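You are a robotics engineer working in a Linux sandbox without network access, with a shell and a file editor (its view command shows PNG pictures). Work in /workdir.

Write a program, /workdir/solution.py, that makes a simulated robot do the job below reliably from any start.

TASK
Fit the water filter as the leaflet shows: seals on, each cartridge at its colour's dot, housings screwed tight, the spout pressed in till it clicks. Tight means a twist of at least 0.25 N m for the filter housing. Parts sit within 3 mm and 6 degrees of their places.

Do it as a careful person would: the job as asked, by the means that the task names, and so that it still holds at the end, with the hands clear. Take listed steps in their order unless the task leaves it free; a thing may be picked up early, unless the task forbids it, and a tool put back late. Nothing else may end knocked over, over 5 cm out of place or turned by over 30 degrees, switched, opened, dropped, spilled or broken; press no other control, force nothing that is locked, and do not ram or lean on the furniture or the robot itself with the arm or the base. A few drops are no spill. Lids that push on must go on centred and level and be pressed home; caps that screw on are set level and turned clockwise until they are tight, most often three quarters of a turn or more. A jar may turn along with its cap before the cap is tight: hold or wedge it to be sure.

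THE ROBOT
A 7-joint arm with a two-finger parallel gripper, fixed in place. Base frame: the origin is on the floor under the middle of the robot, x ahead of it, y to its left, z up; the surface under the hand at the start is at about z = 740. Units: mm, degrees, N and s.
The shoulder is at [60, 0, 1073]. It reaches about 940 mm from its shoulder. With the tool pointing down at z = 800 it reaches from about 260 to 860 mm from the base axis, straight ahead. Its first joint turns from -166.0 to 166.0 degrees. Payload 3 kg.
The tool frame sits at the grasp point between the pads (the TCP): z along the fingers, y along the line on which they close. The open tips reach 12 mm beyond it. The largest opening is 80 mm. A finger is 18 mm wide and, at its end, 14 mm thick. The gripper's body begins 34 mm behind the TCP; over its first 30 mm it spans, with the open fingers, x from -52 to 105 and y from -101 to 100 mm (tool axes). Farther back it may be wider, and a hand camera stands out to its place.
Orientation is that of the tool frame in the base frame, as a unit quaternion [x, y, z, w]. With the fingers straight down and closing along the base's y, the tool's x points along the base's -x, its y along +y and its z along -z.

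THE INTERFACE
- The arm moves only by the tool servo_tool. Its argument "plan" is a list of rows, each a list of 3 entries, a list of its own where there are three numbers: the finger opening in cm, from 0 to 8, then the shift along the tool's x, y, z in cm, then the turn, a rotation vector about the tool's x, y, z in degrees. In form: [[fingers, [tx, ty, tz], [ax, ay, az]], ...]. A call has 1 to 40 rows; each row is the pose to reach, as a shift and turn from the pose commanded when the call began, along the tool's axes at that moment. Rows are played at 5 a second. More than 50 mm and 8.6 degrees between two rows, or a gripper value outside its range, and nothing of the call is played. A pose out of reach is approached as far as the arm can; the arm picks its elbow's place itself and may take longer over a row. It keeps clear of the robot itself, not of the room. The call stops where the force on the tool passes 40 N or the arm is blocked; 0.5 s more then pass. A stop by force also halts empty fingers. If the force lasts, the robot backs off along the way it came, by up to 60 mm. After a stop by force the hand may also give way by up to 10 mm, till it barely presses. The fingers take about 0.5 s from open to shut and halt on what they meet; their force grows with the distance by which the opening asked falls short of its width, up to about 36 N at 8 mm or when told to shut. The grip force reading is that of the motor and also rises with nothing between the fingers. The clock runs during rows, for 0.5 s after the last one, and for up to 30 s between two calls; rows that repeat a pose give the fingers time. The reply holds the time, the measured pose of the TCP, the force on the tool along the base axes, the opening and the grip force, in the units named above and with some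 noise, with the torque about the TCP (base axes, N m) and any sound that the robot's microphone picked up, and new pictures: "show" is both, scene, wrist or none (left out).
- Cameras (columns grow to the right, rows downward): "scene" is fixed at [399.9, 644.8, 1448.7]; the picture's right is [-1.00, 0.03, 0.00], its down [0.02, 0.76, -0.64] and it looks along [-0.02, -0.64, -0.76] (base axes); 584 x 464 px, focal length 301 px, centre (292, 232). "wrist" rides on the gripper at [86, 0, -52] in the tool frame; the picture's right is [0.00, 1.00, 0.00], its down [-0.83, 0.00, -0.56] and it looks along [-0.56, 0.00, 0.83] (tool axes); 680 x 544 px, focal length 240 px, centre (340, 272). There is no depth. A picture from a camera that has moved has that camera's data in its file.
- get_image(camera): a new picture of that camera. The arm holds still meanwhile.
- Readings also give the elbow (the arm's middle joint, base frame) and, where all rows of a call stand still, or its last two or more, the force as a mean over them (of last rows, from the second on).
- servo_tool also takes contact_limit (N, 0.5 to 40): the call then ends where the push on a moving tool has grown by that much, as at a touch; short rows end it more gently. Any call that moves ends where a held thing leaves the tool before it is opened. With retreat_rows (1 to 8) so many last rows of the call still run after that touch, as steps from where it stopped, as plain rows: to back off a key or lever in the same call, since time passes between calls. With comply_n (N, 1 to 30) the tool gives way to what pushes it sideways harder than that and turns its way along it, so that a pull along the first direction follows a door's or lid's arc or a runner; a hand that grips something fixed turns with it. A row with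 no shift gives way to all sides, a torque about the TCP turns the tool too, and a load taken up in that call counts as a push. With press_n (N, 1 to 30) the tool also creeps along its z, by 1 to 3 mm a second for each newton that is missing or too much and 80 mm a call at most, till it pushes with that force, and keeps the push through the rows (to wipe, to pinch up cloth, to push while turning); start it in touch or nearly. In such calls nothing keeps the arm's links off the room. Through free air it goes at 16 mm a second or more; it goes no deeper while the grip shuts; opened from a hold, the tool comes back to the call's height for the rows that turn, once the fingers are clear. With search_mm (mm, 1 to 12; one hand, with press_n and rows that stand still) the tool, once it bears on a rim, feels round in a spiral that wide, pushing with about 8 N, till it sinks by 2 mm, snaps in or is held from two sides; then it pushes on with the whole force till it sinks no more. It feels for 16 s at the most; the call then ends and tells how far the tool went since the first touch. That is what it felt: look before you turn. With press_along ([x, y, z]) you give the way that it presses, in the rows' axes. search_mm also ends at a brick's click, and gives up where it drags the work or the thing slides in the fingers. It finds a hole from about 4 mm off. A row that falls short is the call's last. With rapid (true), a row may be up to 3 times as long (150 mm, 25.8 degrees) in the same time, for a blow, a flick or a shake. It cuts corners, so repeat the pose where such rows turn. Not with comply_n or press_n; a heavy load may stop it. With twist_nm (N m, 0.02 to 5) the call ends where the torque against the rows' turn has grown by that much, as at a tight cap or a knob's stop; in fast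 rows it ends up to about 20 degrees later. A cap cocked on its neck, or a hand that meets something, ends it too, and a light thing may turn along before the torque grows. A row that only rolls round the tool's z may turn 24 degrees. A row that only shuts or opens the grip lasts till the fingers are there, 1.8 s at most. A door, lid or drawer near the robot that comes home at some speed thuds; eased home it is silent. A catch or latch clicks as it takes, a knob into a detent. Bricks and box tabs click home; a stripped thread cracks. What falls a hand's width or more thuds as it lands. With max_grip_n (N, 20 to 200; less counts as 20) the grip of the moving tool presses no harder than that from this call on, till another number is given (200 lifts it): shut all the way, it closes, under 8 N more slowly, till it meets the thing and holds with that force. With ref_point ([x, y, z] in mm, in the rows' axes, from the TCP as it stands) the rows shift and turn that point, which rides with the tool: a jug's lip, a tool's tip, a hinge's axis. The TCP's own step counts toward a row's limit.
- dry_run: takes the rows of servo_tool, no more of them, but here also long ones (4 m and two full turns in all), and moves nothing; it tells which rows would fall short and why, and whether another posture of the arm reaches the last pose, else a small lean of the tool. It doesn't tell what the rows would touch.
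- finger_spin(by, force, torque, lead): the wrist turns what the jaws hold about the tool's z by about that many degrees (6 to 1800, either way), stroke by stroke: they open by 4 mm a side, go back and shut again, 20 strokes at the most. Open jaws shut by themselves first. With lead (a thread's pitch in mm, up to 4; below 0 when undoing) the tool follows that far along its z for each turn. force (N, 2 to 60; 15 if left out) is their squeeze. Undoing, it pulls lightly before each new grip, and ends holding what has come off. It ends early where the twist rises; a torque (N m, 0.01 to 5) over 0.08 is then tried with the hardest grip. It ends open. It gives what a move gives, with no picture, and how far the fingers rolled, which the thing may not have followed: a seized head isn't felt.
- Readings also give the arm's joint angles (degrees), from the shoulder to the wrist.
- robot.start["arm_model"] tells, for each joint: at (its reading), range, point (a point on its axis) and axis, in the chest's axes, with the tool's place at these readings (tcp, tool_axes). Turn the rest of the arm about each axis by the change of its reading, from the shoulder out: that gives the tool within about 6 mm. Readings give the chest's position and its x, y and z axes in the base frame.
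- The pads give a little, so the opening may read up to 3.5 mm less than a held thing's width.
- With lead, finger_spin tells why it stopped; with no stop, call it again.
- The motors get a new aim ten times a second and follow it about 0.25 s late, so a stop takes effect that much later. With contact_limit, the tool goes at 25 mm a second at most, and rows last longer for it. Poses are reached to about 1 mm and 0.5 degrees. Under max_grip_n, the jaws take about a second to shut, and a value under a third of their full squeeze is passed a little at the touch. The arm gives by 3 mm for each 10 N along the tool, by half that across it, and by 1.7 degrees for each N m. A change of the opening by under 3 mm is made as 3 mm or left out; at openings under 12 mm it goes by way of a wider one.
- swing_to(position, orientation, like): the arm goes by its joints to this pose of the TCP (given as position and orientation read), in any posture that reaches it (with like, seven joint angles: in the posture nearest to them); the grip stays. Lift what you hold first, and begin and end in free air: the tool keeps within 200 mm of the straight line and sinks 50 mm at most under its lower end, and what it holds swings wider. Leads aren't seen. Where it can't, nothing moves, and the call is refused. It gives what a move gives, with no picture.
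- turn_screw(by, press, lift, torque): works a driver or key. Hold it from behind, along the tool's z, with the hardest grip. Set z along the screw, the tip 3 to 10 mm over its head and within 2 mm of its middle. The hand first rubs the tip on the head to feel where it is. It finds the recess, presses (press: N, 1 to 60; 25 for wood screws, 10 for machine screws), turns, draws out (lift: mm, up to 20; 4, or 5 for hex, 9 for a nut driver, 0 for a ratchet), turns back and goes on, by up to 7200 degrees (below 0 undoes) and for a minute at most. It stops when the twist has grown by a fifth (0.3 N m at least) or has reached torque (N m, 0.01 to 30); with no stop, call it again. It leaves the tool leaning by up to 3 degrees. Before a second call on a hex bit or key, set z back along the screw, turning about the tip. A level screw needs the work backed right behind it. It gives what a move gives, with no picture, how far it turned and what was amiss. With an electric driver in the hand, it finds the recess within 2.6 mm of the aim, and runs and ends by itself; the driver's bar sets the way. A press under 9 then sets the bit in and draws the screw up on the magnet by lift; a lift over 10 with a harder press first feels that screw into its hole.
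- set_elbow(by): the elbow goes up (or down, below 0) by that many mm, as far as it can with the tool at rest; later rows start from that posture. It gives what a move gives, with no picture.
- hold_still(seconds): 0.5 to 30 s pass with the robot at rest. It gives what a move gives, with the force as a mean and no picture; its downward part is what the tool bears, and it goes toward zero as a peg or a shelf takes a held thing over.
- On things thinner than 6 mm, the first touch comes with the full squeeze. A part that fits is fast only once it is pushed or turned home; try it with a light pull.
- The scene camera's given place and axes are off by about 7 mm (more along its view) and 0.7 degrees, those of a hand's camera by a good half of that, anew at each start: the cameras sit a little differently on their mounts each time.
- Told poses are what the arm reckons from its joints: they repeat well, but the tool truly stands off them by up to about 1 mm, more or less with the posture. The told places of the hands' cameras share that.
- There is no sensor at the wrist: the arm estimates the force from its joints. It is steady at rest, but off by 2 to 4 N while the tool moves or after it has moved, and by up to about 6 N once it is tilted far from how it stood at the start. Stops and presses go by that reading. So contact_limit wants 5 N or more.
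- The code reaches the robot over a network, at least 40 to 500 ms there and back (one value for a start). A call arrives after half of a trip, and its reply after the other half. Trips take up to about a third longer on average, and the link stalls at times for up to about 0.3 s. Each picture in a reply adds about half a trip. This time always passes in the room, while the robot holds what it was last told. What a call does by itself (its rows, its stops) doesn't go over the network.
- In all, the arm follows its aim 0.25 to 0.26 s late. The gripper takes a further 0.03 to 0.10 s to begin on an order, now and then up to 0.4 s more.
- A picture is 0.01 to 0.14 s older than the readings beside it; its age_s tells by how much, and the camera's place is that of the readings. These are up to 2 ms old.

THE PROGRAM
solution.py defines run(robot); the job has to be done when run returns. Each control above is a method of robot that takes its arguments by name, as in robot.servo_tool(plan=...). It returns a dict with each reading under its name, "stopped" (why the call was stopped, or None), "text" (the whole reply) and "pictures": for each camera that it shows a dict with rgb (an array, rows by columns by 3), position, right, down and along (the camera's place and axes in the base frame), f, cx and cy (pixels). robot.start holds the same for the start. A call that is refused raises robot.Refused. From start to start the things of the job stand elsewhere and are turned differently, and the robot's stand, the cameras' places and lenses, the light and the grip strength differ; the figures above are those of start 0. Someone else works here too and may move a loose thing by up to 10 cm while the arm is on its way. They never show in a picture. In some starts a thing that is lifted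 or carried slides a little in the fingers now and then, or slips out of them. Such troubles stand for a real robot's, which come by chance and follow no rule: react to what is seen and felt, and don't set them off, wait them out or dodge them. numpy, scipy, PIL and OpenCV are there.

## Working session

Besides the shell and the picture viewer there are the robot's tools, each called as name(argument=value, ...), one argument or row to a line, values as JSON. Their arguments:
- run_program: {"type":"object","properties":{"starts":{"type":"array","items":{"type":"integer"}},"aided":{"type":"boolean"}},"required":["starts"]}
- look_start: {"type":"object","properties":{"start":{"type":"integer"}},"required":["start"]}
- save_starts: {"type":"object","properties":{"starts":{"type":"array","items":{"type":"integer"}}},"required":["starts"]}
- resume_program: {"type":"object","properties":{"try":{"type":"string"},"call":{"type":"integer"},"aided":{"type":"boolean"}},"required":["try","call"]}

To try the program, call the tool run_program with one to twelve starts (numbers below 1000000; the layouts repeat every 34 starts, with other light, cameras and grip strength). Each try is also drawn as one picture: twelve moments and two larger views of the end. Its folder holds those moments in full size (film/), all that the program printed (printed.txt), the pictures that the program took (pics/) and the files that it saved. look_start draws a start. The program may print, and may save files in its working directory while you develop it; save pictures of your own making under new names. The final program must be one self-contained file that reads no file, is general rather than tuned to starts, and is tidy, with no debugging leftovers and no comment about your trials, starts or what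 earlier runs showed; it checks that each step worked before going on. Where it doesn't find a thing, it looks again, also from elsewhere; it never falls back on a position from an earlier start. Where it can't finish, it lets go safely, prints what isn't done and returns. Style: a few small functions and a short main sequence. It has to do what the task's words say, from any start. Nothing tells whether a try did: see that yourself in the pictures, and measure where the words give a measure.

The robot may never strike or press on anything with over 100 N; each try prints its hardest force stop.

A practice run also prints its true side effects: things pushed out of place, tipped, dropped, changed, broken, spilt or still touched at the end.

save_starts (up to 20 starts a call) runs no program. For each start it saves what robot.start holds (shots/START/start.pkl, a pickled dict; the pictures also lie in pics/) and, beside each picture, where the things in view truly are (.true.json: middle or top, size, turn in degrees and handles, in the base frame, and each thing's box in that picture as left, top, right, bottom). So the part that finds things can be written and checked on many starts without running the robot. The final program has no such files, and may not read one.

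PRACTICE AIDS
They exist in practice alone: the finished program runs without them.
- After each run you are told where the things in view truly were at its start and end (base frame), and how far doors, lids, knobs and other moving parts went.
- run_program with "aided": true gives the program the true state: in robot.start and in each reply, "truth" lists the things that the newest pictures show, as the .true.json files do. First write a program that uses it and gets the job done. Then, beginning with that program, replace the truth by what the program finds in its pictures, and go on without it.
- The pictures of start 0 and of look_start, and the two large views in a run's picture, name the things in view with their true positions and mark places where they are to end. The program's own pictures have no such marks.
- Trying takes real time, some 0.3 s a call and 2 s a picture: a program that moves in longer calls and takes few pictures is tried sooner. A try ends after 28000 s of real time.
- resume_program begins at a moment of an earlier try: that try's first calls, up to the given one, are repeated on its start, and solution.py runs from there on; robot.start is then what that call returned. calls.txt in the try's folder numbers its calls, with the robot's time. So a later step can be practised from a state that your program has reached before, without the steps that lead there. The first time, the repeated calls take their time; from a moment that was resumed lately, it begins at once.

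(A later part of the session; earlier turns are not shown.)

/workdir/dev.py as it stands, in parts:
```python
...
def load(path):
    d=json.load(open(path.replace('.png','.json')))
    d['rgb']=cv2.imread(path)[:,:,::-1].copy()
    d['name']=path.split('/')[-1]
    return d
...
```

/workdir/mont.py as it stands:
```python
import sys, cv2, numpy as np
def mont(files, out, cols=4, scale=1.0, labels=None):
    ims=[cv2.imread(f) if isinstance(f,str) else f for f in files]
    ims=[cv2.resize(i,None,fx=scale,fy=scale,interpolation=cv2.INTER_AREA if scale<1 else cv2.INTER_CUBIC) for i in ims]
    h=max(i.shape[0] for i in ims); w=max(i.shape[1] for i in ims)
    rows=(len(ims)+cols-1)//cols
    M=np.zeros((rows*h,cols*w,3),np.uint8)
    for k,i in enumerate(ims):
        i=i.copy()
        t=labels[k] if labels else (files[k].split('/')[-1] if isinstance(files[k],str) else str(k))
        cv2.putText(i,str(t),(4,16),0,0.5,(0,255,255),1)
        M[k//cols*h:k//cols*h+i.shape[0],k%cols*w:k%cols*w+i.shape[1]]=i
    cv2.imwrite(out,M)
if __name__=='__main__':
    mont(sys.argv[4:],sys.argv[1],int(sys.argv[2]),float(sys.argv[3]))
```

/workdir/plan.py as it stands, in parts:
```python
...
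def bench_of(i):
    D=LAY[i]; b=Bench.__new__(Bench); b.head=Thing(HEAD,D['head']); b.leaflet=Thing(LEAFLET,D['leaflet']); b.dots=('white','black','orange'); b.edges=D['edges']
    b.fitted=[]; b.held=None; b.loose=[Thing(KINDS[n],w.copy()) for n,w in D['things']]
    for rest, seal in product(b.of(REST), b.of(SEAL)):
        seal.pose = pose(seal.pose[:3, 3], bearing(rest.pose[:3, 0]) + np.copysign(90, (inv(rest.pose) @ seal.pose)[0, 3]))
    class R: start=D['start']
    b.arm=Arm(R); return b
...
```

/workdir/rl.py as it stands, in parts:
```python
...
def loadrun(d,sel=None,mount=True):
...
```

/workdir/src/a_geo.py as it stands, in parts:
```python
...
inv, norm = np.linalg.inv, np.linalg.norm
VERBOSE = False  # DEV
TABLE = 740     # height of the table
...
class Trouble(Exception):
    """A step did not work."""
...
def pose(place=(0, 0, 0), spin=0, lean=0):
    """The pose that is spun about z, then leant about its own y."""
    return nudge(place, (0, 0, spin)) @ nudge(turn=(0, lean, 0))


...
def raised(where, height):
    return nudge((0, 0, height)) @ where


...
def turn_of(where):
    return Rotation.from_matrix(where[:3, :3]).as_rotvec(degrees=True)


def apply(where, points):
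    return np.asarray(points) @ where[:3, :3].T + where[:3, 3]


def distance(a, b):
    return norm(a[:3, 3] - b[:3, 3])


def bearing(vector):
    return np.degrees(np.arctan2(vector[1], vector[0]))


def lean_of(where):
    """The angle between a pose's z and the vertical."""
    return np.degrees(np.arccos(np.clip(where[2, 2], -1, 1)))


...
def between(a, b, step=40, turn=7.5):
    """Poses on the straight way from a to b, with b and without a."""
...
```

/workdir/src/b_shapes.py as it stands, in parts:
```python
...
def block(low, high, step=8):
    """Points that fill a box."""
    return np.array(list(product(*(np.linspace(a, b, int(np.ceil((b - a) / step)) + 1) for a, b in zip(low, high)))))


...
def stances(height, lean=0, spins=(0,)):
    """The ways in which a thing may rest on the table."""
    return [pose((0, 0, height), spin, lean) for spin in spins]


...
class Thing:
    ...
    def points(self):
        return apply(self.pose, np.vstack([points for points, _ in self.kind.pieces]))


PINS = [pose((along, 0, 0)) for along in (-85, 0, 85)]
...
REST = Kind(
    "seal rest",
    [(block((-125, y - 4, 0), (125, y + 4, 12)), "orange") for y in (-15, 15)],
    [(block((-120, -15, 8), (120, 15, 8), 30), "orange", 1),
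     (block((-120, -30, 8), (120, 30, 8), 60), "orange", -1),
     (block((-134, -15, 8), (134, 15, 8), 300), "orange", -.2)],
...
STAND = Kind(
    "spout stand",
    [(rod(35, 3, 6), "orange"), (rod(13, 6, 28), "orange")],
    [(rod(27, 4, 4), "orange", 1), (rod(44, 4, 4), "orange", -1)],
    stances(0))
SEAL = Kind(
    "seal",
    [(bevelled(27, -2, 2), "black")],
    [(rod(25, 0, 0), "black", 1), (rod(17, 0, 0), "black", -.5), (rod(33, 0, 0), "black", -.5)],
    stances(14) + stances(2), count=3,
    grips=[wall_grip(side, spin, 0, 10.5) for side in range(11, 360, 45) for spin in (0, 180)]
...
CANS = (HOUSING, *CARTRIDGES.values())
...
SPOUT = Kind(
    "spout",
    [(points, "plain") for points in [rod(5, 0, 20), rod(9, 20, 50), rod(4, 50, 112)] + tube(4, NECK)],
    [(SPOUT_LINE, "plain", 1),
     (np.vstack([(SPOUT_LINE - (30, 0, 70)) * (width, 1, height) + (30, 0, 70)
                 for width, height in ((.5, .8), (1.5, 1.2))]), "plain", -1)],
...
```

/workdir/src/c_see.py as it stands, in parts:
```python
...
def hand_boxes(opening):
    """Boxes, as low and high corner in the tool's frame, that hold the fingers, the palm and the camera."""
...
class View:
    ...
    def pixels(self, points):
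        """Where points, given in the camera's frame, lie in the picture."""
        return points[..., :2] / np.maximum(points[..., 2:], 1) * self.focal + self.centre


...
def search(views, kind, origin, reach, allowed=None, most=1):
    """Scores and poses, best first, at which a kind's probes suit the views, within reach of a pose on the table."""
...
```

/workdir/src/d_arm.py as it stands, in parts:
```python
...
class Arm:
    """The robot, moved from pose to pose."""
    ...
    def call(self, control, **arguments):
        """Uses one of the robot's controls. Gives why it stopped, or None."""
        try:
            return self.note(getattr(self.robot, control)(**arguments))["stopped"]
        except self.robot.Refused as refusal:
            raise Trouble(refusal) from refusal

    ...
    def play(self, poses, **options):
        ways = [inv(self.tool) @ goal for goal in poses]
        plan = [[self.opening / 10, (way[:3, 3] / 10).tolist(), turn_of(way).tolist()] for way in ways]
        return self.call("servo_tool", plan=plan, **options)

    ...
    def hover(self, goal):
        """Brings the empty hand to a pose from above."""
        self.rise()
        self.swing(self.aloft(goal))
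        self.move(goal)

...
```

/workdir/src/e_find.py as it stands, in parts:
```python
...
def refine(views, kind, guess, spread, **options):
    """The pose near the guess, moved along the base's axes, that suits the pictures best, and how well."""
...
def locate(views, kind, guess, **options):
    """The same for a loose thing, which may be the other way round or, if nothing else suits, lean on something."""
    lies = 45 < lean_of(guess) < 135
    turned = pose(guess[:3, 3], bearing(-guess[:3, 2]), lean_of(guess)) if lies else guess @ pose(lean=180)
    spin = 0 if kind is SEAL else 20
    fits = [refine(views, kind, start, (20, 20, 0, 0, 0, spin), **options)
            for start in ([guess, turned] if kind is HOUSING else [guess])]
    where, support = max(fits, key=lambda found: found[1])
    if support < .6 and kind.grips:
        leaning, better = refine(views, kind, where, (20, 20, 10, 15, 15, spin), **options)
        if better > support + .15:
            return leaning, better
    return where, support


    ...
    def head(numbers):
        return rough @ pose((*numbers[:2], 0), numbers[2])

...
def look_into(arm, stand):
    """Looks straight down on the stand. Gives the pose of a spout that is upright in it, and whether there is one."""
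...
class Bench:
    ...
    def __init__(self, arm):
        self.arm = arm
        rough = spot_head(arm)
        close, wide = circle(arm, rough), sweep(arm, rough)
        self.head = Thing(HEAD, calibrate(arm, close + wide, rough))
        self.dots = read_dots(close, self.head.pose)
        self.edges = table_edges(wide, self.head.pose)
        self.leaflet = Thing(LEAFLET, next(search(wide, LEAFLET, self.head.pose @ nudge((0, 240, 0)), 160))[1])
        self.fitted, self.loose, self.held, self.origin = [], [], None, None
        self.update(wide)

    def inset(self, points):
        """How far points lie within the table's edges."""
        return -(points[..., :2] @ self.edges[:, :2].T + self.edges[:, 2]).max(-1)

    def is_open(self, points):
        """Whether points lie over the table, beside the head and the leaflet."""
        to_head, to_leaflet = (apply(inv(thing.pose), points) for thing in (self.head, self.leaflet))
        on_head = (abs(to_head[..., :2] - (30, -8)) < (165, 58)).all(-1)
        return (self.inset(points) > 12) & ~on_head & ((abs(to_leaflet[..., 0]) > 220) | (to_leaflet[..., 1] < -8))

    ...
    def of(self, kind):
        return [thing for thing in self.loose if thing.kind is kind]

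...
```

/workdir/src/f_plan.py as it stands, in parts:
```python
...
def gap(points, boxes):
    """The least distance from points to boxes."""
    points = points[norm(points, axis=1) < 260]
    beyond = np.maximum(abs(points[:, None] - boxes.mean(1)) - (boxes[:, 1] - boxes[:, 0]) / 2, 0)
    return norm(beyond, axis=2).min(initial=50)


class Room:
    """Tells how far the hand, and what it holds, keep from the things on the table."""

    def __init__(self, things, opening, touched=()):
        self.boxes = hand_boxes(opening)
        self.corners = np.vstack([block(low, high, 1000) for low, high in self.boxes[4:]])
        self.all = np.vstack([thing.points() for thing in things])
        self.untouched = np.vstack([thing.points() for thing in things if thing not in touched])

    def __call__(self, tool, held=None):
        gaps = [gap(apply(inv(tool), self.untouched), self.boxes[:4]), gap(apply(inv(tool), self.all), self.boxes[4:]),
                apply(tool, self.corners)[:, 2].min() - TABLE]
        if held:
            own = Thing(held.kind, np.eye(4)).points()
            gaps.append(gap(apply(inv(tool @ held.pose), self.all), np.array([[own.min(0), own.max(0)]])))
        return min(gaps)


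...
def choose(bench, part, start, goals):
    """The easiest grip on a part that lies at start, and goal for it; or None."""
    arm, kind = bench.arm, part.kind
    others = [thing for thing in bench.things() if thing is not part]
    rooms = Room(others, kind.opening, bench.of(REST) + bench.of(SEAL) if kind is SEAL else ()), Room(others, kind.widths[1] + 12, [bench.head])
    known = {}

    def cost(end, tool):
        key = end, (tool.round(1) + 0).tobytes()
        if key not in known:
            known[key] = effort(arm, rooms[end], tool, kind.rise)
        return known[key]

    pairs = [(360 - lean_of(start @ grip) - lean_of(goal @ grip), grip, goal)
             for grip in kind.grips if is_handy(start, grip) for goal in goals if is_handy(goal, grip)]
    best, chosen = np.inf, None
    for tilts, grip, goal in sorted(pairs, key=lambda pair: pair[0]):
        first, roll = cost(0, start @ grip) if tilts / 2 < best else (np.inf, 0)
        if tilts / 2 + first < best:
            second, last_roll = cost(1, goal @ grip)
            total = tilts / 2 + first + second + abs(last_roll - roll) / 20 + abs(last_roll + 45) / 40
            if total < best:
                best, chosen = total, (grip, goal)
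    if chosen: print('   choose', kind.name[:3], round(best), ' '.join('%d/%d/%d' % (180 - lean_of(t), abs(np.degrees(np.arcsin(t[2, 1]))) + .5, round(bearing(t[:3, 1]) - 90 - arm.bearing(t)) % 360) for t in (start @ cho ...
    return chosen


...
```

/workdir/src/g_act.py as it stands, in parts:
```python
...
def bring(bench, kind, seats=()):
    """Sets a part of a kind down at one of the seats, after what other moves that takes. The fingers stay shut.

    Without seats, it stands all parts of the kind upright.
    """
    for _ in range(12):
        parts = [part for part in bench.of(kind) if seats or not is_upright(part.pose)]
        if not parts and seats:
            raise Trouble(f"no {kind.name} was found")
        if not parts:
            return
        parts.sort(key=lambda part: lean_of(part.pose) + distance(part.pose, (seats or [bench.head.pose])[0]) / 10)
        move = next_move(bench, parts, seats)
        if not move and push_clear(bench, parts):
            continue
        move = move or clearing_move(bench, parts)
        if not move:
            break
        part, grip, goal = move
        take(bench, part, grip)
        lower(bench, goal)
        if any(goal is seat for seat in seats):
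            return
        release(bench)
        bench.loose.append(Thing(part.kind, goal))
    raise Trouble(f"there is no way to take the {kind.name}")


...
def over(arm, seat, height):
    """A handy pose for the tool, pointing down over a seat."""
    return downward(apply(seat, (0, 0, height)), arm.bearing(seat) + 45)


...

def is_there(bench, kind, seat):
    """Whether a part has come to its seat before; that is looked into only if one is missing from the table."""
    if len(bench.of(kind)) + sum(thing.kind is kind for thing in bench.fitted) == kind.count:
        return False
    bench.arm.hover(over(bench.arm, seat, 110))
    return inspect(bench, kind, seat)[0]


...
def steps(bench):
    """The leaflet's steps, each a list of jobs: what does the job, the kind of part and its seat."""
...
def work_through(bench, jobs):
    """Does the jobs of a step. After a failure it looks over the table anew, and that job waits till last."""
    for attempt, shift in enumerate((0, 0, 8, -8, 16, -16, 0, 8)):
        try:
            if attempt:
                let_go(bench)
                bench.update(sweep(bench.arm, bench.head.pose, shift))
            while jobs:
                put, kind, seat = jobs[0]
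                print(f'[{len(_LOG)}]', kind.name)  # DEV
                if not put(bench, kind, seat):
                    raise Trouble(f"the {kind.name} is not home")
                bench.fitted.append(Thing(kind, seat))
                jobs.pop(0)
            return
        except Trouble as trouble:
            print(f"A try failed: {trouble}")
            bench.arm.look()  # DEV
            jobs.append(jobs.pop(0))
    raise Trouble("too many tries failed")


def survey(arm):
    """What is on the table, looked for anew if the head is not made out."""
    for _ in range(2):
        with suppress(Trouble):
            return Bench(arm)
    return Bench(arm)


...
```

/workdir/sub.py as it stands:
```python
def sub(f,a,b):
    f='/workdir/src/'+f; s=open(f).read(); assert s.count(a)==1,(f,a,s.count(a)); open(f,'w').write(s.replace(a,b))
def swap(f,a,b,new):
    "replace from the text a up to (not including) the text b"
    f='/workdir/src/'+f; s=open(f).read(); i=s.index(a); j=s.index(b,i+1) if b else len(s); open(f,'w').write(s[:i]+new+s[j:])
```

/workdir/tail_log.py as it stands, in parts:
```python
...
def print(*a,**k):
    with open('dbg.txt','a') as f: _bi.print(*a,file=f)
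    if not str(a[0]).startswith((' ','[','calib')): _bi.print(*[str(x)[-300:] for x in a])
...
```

```bash
cd /workdir && python - <<'E'
from sub import *
sub('b_shapes.py','''    stances(14) + stances(2), count=3,''','''    stances(2) + stances(14) + stances(18)
    + [stance for height, lean in ((8, 16), (16, 33), (23, 55)) for stance in stances(height, lean, range(0, 360, 45))],
    count=3,''')
swap('e_find.py','    def is_open(','    def of(','''    def on_head(self, points):
        return (abs(apply(inv(self.head.pose), points)[..., :2] - (30, -8)) < (165, 58)).all(-1)

    def is_open(self, points):
        """Whether points lie over the table, beside the head and the leaflet."""
        to_leaflet = apply(inv(self.leaflet.pose), points)
        return (self.inset(points) > 12) & ~self.on_head(points) & ((abs(to_leaflet[..., 0]) > 220) | (to_leaflet[..., 1] < -8))

    def on_pin(self, where):
        return lean_of(where) < 30 and any(norm((inv(self.head.pose @ pin) @ where)[:2, 3]) < 7 for pin in PINS)

    def on_rest(self, seal):
        """The rest on which a seal lies flat, or None."""
        return next((rest for rest in self.of(REST) if lean_of(seal.pose) < 5
                     and (abs((inv(rest.pose) @ seal.pose)[:3, 3] - (0, 0, 14)) < (120, 8, 2.5)).all()), None)

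    def find(self, views, kind):
        """The loose things of a kind. After a mishap, parts may lie on the head, too."""
        wanted, matches, found = kind.count - sum(thing.kind is kind for thing in self.fitted), [], []
        places = [(self.head.pose, 640, self.is_open), (raised(self.head.pose, 30), 200, self.on_head)]
        for place in places[:1 + bool(self.mishap and kind.grips)] if wanted else ():
            for score, guess in search(views, kind, *place, kind.count + 3):
                where, support = locate(views, kind, guess)
                print('   cand', kind.name, where[:3, 3], round(score, 2), round(support, 2)) if VERBOSE else 0  # DEV
                if support > .35 and score * support > .09 and not self.on_pin(where):
                    matches.append((score * support, where))
        for _, where in sorted(matches, key=lambda match: -match[0]):
            if all(distance(where, other.pose) > 30 for other in found):
                found.append(Thing(kind, where))
        return found[:wanted]

    def update(self, views):
        self.loose = [thing for kind in (REST, STAND, SEAL, *CANS) for thing in self.find(views, kind)]
        upright = [look_into(self.arm, stand) for stand in self.of(STAND)]
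        self.loose += [Thing(SPOUT, where) for where, seen in upright if seen] or self.find(views, SPOUT)
        for seal in self.of(SEAL):
            rest = self.on_rest(seal)
            if rest:
                along = (inv(rest.pose) @ seal.pose)[0, 3]
                seal.pose = pose((*seal.pose[:2, 3], TABLE + 14), bearing(rest.pose[:3, 0]) + np.copysign(90, along))

''')
sub('e_find.py','''        self.fitted, self.loose, self.held, self.origin = [], [], None, None
''','''        self.fitted, self.loose, self.held, self.origin, self.mishap = [], [], None, None, False
''')
sub('e_find.py','''    if support < .6 and kind.grips:
        leaning, better = refine(views, kind, where, (20, 20, 10, 15, 15, spin), **options)
        if better > support + .15:''','''    if support < (.85 if kind is SEAL else .6) and kind.grips:
        leaning, better = refine(views, kind, where, (20, 20, 10, 15, 15, spin), **options)
        if better > support + .12:''')
swap('f_plan.py','    def __init__(self, things, opening, touched','        gaps = [gap(','''    def __init__(self, things, opening, touched=(), spare=0):
        """The fingers may come near the touched things, and with their tips by spare nearer to any other."""
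        self.boxes = hand_boxes(opening)
        self.tips, self.corners = (np.vstack([block(*box, 1000) for box in part]) for part in np.split(self.boxes, [4]))
        self.boxes[:4] -= (0, 0, spare)
        self.all = np.vstack([thing.points() for thing in things])
        self.untouched = np.vstack([thing.points() for thing in things if thing not in touched])

    def __call__(self, tool, held=None):
        if apply(tool, self.tips)[:, 2].min() < TABLE - 1:
            return 0
''')
swap('f_plan.py','    rooms = Room(others, kind.opening','    known = {}','''    touched = bench.of(REST) + bench.of(SEAL) if kind is SEAL and bench.on_rest(part) else ()
    rooms = Room(others, kind.opening, touched, 4 * (kind is SEAL)), Room(others, kind.widths[1] + 12, [bench.head])
''')
sub('g_act.py','''distance(part.pose, (seats or [bench.head.pose])[0]) / 10)''','''(inv(bench.head.pose) @ part.pose)[0, 3] / 10)''')
swap('g_act.py','def is_there(','    bench.arm.hover(over(','''def is_there(bench, kind, seat):
    """Whether a part has come to its seat before; that is looked into only after a mishap."""
    if not bench.mishap:
        return False
''')
sub('g_act.py','''            jobs.append(jobs.pop(0))
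''','''            bench.mishap = True
            jobs.append(jobs.pop(0))
''')
s=open('plan.py').read().replace("b.fitted=[]; b.held=None;","b.fitted=[]; b.held=None; b.mishap=False;")
open('plan.py','w').write(s)
E
cat > x_drop.py <<'E'

# dev only: lets go of things in mid-carry, to try the recovery
import os as _os
_carry = carry
_DROP = dict(n=0, last=False)
def carry(bench, goal):
    arm, kind = bench.arm, bench.held.kind
    rng = _DROP.setdefault('rng', np.random.default_rng(int(abs(bench.head.pose[0, 3] * 1000))))
    if not (DROP_KIND(kind) and _DROP['n'] < DROP_MAX and not _DROP['last'] and (DROP_ALL or bench.on_head(goal[:3, 3]))):
        _DROP['last'] = False
        return _carry(bench, goal)
    move = arm.move
    def dropping(*goals):
        rows = [row for a, b in zip((arm.tool, *goals), goals) for row in between(a, b)]
        k = int(rng.integers(int(len(rows) * DROP_FROM), len(rows)))
        if k > 12: move(*rows[:k - 3]); rows = rows[k - 3:]; k = 3
        ways = [inv(arm.tool) @ g for g in rows[:k + 3]]
        arm.call('servo_tool', plan=[[0 if i < k else min(8, arm.width / 10 + 1.2), (w[:3, 3] / 10).tolist(), turn_of(w).tolist()] for i, w in enumerate(ways)])
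        arm.opening = min(80, arm.width + 4); bench.held = None
        arm.play([arm.tool] * 8)
        _DROP['n'] += 1; _DROP['last'] = True
        T = [t for t in arm.reply['truth'] if t['name'].endswith(kind.name)]
        print('   DROPPED', [(tuple(int(x) for x in apply(inv(bench.head.pose), t['centre'])), t['tilt']) for t in T])
        raise Trouble('dropped')
    arm.move = dropping
    try: _carry(bench, goal)
    finally: del arm.move
_print = print
def experiment(robot):
    arm = Arm(robot); bench = survey(arm)
    _STATE.update(head=bench.head.pose, mount=arm.mount)
    try:
        for k, jobs in enumerate(steps(bench)):
            if k in DROP_STEPS: work_through(bench, jobs)
        print('all done; drops', _DROP['n'])
    except Trouble as t: print('FAILED', t)
E
cat > x_cfg.py <<'E'
DROP_KIND = lambda kind: kind is SEAL
DROP_MAX, DROP_FROM, DROP_ALL, DROP_STEPS = 4, .15, False, (0,)
E
./build.sh x_cfg.py x_drop.py; export OMP_NUM_THREADS=1 OPENBLAS_NUM_THREADS=1; timeout 550 python plan.py 0 4 11 17 30 24 14
```

```text
4 |sea 9 |sea 1 |sea 2 3s
11 |sea 31 |sea 2 |sea 6 2s
17 |sea 10 |sea 22 |bla 0 |sea 6 5s
30 |sea 23 |sea 14 |sea 16 3s
24 |sea 0 |sea 2 |sea 2 2s
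14 |sea 2 |sea 13 |sea 3 3s
```

run_program(
  starts=[100,101,103,105,107,109,111,113],
  aided=true,
)

```text
start 100: the program ran to its end; ended at 663 s after 260 calls; force stops 0; side effects: none; picture: runs/024_start100/film.png
truly, at the start (base frame, mm): black seal middle [759.0, 332.0, 754.0], turned -88.0 degrees; white cartridge middle [503.0, 482.0, 775.0], turned -64.0 degrees; black seal middle [761.0, 252.0, 754.0], turned -88.0 degrees; black cartridge middle [743.0, 428.0, 775.0], turned -35.0 degrees; black seal middle [764.0, 172.0, 754.0], turned -88.0 degrees; orange cartridge middle [489.0, 303.0, 775.0], turned -116.0 degrees; filter housing middle [464.0, -66.0, 767.0], turned -158.0 degrees; filter housing middle [678.0, -211.0, 767.0], turned -177.0 degrees; filter housing middle [671.0, -51.0, 767.0], turned -88.0 degrees; spout middle [757.0, -29.0, 818.0], turned 2.0 degrees
truly, at the end (base frame, mm): 
A try failed: dropped
A try failed: dropped
A try failed: no seal was found
A try failed: no seal was found
A try failed: no seal was found
A try failed: no seal was found
A try failed: no seal was found
A try failed: no seal was found
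FAILED too many tries failed

start 101: the program ran to its end; ended at 594 s after 276 calls; force stops 0; side effects: none; picture: runs/024_start101/film.png
truly, at the start (base frame, mm): black seal middle [759.0, 97.0, 754.0], turned -96.0 degrees; white cartridge middle [506.0, 294.0, 775.0], turned -7.0 degrees; black seal middle [750.0, 18.0, 754.0], turned -96.0 degrees; black cartridge middle [628.0, 194.0, 775.0], turned -88.0 degrees; black seal middle [741.0, -62.0, 754.0], turned -96.0 degrees; orange cartridge middle [530.0, 71.0, 775.0], turned 23.0 degrees; filter housing middle [512.0, -276.0, 767.0], turned -47.0 degrees; filter housing middle [527.0, -432.0, 767.0], turned 76.0 degrees; filter housing middle [670.0, -326.0, 767.0], turned -110.0 degrees; spout middle [726.0, -203.0, 818.0], turned -13.0 degrees
truly, at the end (base frame, mm): black seal middle [638.0, -10.0, 772.0], turned -110.0 degrees; white cartridge middle [506.0, 294.0, 775.0], turned -7.0 degrees; black seal middle [689.0, -78.0, 764.0], turned -61.0 degrees; black cartridge middle [628.0, 194.0, 775.0], turned -88.0 degrees; black seal middle [639.0, 75.0, 772.0], turned -91.0 degrees; orange cartridge middle [530.0, 71.0, 775.0], turned 23.0 degrees; filter housing middle [512.0, -276.0, 767.0], turned -47.0 degrees; filter housing middle [527.0, -432.0, 767.0], turned 76.0 degrees; filter housing middle [670.0, -326.0, 767.0], turned -110.0 degrees; spout middle [726.0, -203.0, 818.0], turned -13.0 degrees; spout stand middle [732.0, -174.0, 754.0], turned -103.0 degrees; seal rest middle [749.0, 17.0, 746.0], turned -96.0 degrees; leaflet middle [927.0, -103.0, 873.0], turned -89.0 degrees
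A try failed: dropped
A try failed: dropped
A try failed: dropped
A try failed: there is no way to take the seal
A try failed: there is no way to take the seal
A try failed: there is no way to take the seal
A try failed: there is no way to take the seal
A try failed: there is no way to take the seal
FAILED too many tries failed

start 103: the program ran to its end; ended at 598 s after 277 calls; force stops 0; side effects: none; picture: runs/024_start103/film.png
truly, at the start (base frame, mm): black seal middle [787.0, 219.0, 754.0], turned -94.0 degrees; white cartridge middle [539.0, 395.0, 775.0], turned -154.0 degrees; black seal middle [781.0, 140.0, 754.0], turned -94.0 degrees; black cartridge middle [722.0, 303.0, 775.0], turned 169.0 degrees; black seal middle [775.0, 60.0, 754.0], turned -94.0 degrees; orange cartridge middle [433.0, 203.0, 775.0], turned -19.0 degrees; filter housing middle [441.0, -174.0, 767.0], turned -173.0 degrees; filter housing middle [532.0, -344.0, 767.0], turned -10.0 degrees; filter housing middle [677.0, -261.0, 767.0], turned -85.0 degrees; spout middle [760.0, -146.0, 818.0], turned 18.0 degrees
truly, at the end (base frame, mm): black seal middle [638.0, 90.0, 772.0], turned -96.0 degrees; white cartridge middle [539.0, 395.0, 775.0], turned -154.0 degrees; black seal middle [723.0, 66.0, 742.0], turned -99.0 degrees; black cartridge middle [722.0, 303.0, 775.0], turned 169.0 degrees; black seal middle [638.0, 175.0, 772.0], turned -70.0 degrees; orange cartridge middle [433.0, 203.0, 775.0], turned -19.0 degrees; filter housing middle [441.0, -174.0, 767.0], turned -173.0 degrees; filter housing middle [532.0, -344.0, 767.0], turned -10.0 degrees; filter housing middle [677.0, -261.0, 767.0], turned -85.0 degrees;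 spout middle [760.0, -146.0, 818.0], turned 18.0 degrees; spout stand middle [751.0, -118.0, 754.0], turned -72.0 degrees; seal rest middle [781.0, 136.0, 746.0], turned -94.0 degrees; leaflet middle [932.0, 29.0, 873.0], turned -90.0 degrees
A try failed: dropped
A try failed: dropped
A try failed: no seal was found
A try failed: no seal was found
A try failed: no seal was found
A try failed: no seal was found
A try failed: no seal was found
A try failed: no seal was found
FAILED too many tries failed

start 105: the program ran to its end; ended at 535 s after 232 calls; force stops 0; side effects: none; picture: runs/024_start105/film.png
truly, at the start (base frame, mm): black seal middle [749.0, 404.0, 754.0], turned -90.0 degrees; white cartridge middle [566.0, 543.0, 775.0], turned -131.0 degrees; black seal middle [749.0, 324.0, 754.0], turned -90.0 degrees; black cartridge middle [724.0, 496.0, 775.0], turned 178.0 degrees; black seal middle [749.0, 244.0, 754.0], turned -90.0 degrees; orange cartridge middle [504.0, 444.0, 775.0], turned 180.0 degrees; filter housing middle [487.0, 85.0, 767.0], turned -4.0 degrees; filter housing middle [563.0, -41.0, 767.0], turned -168.0 degrees; filter housing middle [690.0, 16.0, 767.0], turned 84.0 degrees; spout middle [750.0, 95.0, 818.0], turned -4.0 degrees
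truly, at the end (base frame, mm): black seal middle [709.0, 367.0, 769.0], turned -169.0 degrees; white cartridge middle [566.0, 543.0, 775.0], turned -131.0 degrees; black seal middle [639.0, 290.0, 772.0], turned -91.0 degrees; black cartridge middle [724.0, 496.0, 775.0], turned 178.0 degrees; black seal middle [638.0, 205.0, 772.0], turned -97.0 degrees; orange cartridge middle [504.0, 444.0, 775.0], turned 180.0 degrees; filter housing middle [487.0, 85.0, 767.0], turned -4.0 degrees; filter housing middle [563.0, -41.0, 767.0], turned -168.0 degrees; filter housing middle [690.0, 16.0, 767.0], turned 84.0 degrees; spout middle [750.0, 95.0, 818.0], turned -4.0 degrees; seal rest middle [749.0, 324.0, 746.0], turned -90.0 degrees; spout stand middle [752.0, 124.0, 754.0], turned -94.0 degrees; leaflet middle [917.0, 225.0, 873.0], turned -89.0 degrees
A try failed: dropped
A try failed: dropped
A try failed: no seal was found
A try failed: no seal was found
A try failed: no seal was found
A try failed: no seal was found
A try failed: no seal was found
A try failed: no seal was found
FAILED too many tries failed

start 107: the program ran to its end; ended at 609 s after 261 calls; force stops 0; side effects: none; picture: runs/024_start107/film.png
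truly, at the start (base frame, mm): black seal middle [822.0, 184.0, 754.0], turned -90.0 degrees; white cartridge middle [705.0, 335.0, 775.0], turned -96.0 degrees; black seal middle [822.0, 104.0, 754.0], turned -90.0 degrees; black cartridge middle [577.0, 238.0, 775.0], turned -109.0 degrees; black seal middle [822.0, 24.0, 754.0], turned -90.0 degrees; orange cartridge middle [518.0, 158.0, 775.0], turned 160.0 degrees; filter housing middle [553.0, -242.0, 767.0], turned 40.0 degrees; filter housing middle [769.0, -383.0, 767.0], turned -15.0 degrees; filter housing middle [768.0, -263.0, 767.0], turned 48.0 degrees; spout middle [802.0, -145.0, 818.0], turned 7.0 degrees
truly, at the end (base frame, mm): black seal middle [688.0, 40.0, 772.0], turned -98.0 degrees; white cartridge middle [705.0, 335.0, 775.0], turned -96.0 degrees; black seal middle [773.0, -40.0, 742.0], turned 149.0 degrees; black cartridge middle [577.0, 238.0, 775.0], turned -109.0 degrees; black seal middle [688.0, 124.0, 772.0], turned -90.0 degrees; orange cartridge middle [518.0, 158.0, 775.0], turned 160.0 degrees; filter housing middle [553.0, -242.0, 767.0], turned 40.0 degrees; filter housing middle [769.0, -383.0, 767.0], turned -15.0 degrees; filter housing middle [768.0, -263.0, 767.0], turned 48.0 degrees; spout middle [802.0, -145.0, 818.0], turned 7.0 degrees; spout stand middle [799.0, -116.0, 754.0], turned -83.0 degrees; seal rest middle [818.0, 97.0, 746.0], turned -91.0 degrees; leaflet middle [976.0, -31.0, 873.0], turned -92.0 degrees
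A try failed: dropped
A try failed: dropped
A try failed: there is no way to take the seal
A try failed: there is no way to take the seal
A try failed: there is no way to take the seal
A try failed: there is no way to take the seal
A try failed: there is no way to take the seal
A try failed: there is no way to take the seal
FAILED too many tries failed

start 109: the program ran to its end; ended at 321 s after 172 calls; force stops 0; side effects: none; picture: runs/024_start109/film.png
truly, at the start (base frame, mm): black seal middle [767.0, 298.0, 754.0], turned -92.0 degrees; white cartridge middle [534.0, 446.0, 775.0], turned 46.0 degrees; black seal middle [764.0, 218.0, 754.0], turned -92.0 degrees; black cartridge middle [723.0, 416.0, 775.0], turned 145.0 degrees; black seal middle [761.0, 138.0, 754.0], turned -92.0 degrees; orange cartridge middle [526.0, 284.0, 775.0], turned -122.0 degrees; filter housing middle [485.0, -67.0, 767.0], turned 179.0 degrees; filter housing middle [614.0, -190.0, 767.0], turned 172.0 degrees; filter housing middle [827.0, -165.0, 767.0], turned -17.0 degrees; spout middle [714.0, -3.0, 818.0], turned -22.0 degrees; seal rest middle [764.0, 218.0, 746.0], turned -92.0 degrees
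truly, at the end (base frame, mm): black seal middle [637.0, 190.0, 772.0], turned -95.0 degrees; white cartridge middle [534.0, 446.0, 775.0], turned 46.0 degrees; black seal middle [639.0, 105.0, 772.0], turned -92.0 degrees; black cartridge middle [723.0, 416.0, 775.0], turned 145.0 degrees; black seal middle [638.0, 274.0, 772.0], turned -77.0 degrees; orange cartridge middle [526.0, 284.0, 775.0], turned -122.0 degrees; filter housing middle [485.0, -67.0, 767.0], turned 179.0 degrees; filter housing middle [614.0, -190.0, 767.0], turned 172.0 degrees; filter housing middle [827.0, -165.0, 767.0], turned -17.0 degrees; spout middle [714.0, -3.0, 818.0], turned -22.0 degrees; spout stand middle [725.0, 25.0, 754.0], turned -112.0 degrees; seal rest middle [764.0, 217.0, 746.0], turned -92.0 degrees; leaflet middle [919.0, 126.0, 873.0], turned -93.0 degrees
A try failed: dropped
A try failed: dropped
all done; drops 2

start 111: the program ran to its end; ended at 583 s after 227 calls; force stops 0; side effects: none; picture: runs/024_start111/film.png
truly, at the start (base frame, mm): black seal middle [738.0, 476.0, 754.0], turned -96.0 degrees; white cartridge middle [436.0, 483.0, 775.0], turned -35.0 degrees; black seal middle [730.0, 396.0, 754.0], turned -96.0 degrees; black cartridge middle [659.0, 505.0, 775.0], turned 21.0 degrees; black seal middle [721.0, 316.0, 754.0], turned -96.0 degrees; orange cartridge middle [519.0, 362.0, 775.0], turned -170.0 degrees; filter housing middle [555.0, 68.0, 767.0], turned -171.0 degrees; filter housing middle [524.0, -74.0, 767.0], turned 154.0 degrees; filter housing middle [723.0, -26.0, 790.0], turned -70.0 degrees; spout middle [757.0, 97.0, 818.0], turned 11.0 degrees
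truly, at the end (base frame, mm): black seal middle [670.0, 415.0, 763.0], turned -113.0 degrees; white cartridge middle [436.0, 483.0, 775.0], turned -35.0 degrees; black seal middle [638.0, 291.0, 772.0], turned -97.0 degrees; black cartridge middle [659.0, 505.0, 775.0], turned 21.0 degrees; black seal middle [707.0, 279.0, 763.0], turned -79.0 degrees; orange cartridge middle [519.0, 362.0, 775.0], turned -170.0 degrees; filter housing middle [555.0, 68.0, 767.0], turned -171.0 degrees; filter housing middle [524.0, -74.0, 767.0], turned 154.0 degrees; filter housing middle [723.0, -26.0, 790.0], turned -70.0 degrees; spout middle [757.0, 97.0, 818.0], turned 11.0 degrees; spout stand middle [751.0, 126.0, 754.0], turned -79.0 degrees; seal rest middle [730.0, 396.0, 746.0], turned -96.0 degrees; leaflet middle [925.0, 255.0, 873.0], turned -87.0 degrees
A try failed: dropped
A try failed: dropped
A try failed: no seal was found
A try failed: no seal was found
A try failed: no seal was found
A try failed: no seal was found
A try failed: no seal was found
A try failed: no seal was found
FAILED too many tries failed

start 113: the program ran to its end; ended at 678 s after 284 calls; force stops 0; side effects: wf seal2 is still touched; picture: runs/024_start113/film.png
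truly, at the start (base frame, mm): black seal middle [846.0, -197.0, 754.0], turned -128.0 degrees; white cartridge middle [833.0, 28.0, 775.0], turned 25.0 degrees; black seal middle [797.0, -260.0, 754.0], turned -128.0 degrees; black cartridge middle [848.0, -98.0, 775.0], turned -129.0 degrees; black seal middle [747.0, -323.0, 754.0], turned -128.0 degrees; orange cartridge middle [671.0, 19.0, 775.0], turned 52.0 degrees; filter housing middle [509.0, -252.0, 767.0], turned -121.0 degrees; filter housing middle [394.0, -408.0, 767.0], turned -84.0 degrees; filter housing middle [562.0, -477.0, 790.0], turned -118.0 degrees; spout middle [642.0, -419.0, 818.0], turned -47.0 degrees
truly, at the end (base frame, mm): black seal middle [692.0, -211.0, 772.0], turned -135.0 degrees; white cartridge middle [833.0, 28.0, 775.0], turned 25.0 degrees; black seal middle [752.0, -312.0, 754.0], turned -70.0 degrees; black cartridge middle [848.0, -98.0, 775.0], turned -129.0 degrees; black seal middle [756.0, -307.0, 755.0], turned -120.0 degrees; orange cartridge middle [671.0, 19.0, 775.0], turned 52.0 degrees; filter housing middle [509.0, -252.0, 767.0], turned -121.0 degrees; filter housing middle [394.0, -408.0, 767.0], turned -84.0 degrees; filter housing middle [562.0, -477.0, 790.0], turned -118.0 degrees; spout middle [642.0, -419.0, 818.0], turned -47.0 degrees; spout stand middle [664.0, -398.0, 754.0], turned -137.0 degrees; seal rest middle [819.0, -258.0, 746.0], turned -130.0 degrees; leaflet middle [819.0, -480.0, 873.0], turned -138.0 degrees
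A try failed: dropped
A try failed: dropped
A try failed: the hand met something on its way to the seal
A try failed: the hand met something on its way to the seal
A try failed: the grip on the seal reads 0.0 mm
A try failed: there is no way to take the seal
A try failed: the grip on the seal reads 9.2 mm
A try failed: the hand met something on its way to the seal
FAILED too many tries failed
```

```bash
cd /workdir && for d in runs/024*; do echo $d; grep "DROPPED" $d/dbg.txt | tail -1; done; cat > t50.py <<'E'
from rl import *
def crop(v,c,r=90,n=220):
    p=v.pixels(apply(inv(v.camera),c)); k=r*240/np.linalg.norm(c-v.camera[:3,3])
    M=np.array([[n/2/k,0,n/2-p[0]*n/2/k],[0,n/2/k,n/2-p[1]*n/2/k]])
    return cv2.warpAffine(np.clip(v.rgb[:,:,::-1]*1.3,0,255).astype(np.uint8),M,(n,n),flags=cv2.INTER_CUBIC)
if __name__=='__main__':
  rows=[]
  for s,c in ((100,None),(101,(689,-78,764)),(103,(723,66,742)),(105,(709,367,769)),(107,(773,-40,742)),(111,(670,415,763)),(111,(707,279,763)),(113,(754,-310,754))):
    d='runs/024_start%d'%s
    L=pickle.load(open(d+'/log.pkl','rb')); log=L['log']
    ns=[n for n,e in enumerate(log,1) if 'wrist' in e['pictures'] and abs(e['position'][2]-1030)<3][-6:]
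    L,V=loadrun(d,lambda k,n,N:n in ns)
    if c is None:
        T={tuple(t['centre']):t['tilt'] for v in V for t in v.truth if t['name'].endswith('seal')}; print(T); c=[k for k in T if abs(k[2]-772)>1][0]
    rows.append(np.vstack([crop(v,np.array(c,float),70) for v in (V[0],V[1],V[2],V[4])]))
  cv2.imwrite('v/a.png',np.hstack(rows))
E
export OMP_NUM_THREADS=1 OPENBLAS_NUM_THREADS=1; timeout 550 python t50.py
```

```text
runs/024_start100
   DROPPED [((-114, 98, 13), 156), ((-1, 0, 32), 0), ((54, 70, 27), 93)]
runs/024_start101
   DROPPED [((0, 0, 32), 0), ((67, 50, 24), 57), ((-85, 0, 32), 0)]
runs/024_start103
   DROPPED [((24, 84, 2), 0), ((33, 137, 14), 0)]
runs/024_start105
   DROPPED [((-76, 71, 29), 80), ((0, 1, 32), 0), ((84, 0, 32), 0)]
runs/024_start107
   DROPPED []
runs/024_start109
   DROPPED [((0, 0, 32), 180), ((85, 1, 32), 0), ((53, 123, 14), 0)]
runs/024_start111
   DROPPED [((-124, 31, 23), 54), ((0, 0, 32), 0), ((11, 68, 23), 21)]
runs/024_start113
   DROPPED [((0, 0, 32), 0), ((29, 103, 18), 169), ((37, 119, 14), 0)]
{}Traceback (most recent call last):
  File "/workdir/t50.py", line 14, in <module>
    T={tuple(t['centre']):t['tilt'] for v in V for t in v.truth if t['name'].endswith('seal')}; print(T); c=[k for k in T if abs(k[2]-772)>1][0]
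                                                                                                            ~~~~~~~~~~~~~~~~~~~~~~~~~~~~~~~~~^^^
IndexError: list index out of range
```

View /workdir/v/a.png

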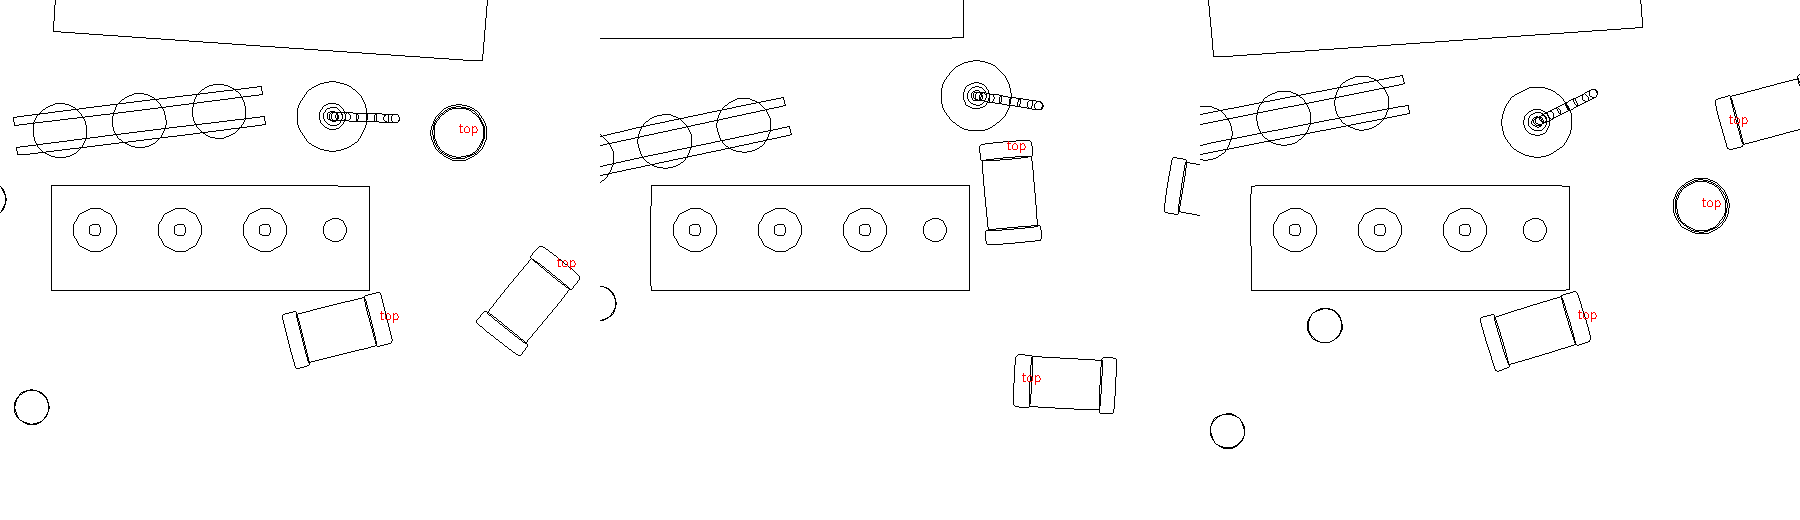

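```bash
cd /workdir && python - <<'E'
s=open('t50.py').read()
s=s.replace("((100,None),","((100,(708,136,767)),")
open('t50.py','w').write(s)
E
export OMP_NUM_THREADS=1 OPENBLAS_NUM_THREADS=1; timeout 550 python t50.py
```

```text
(no output)
```

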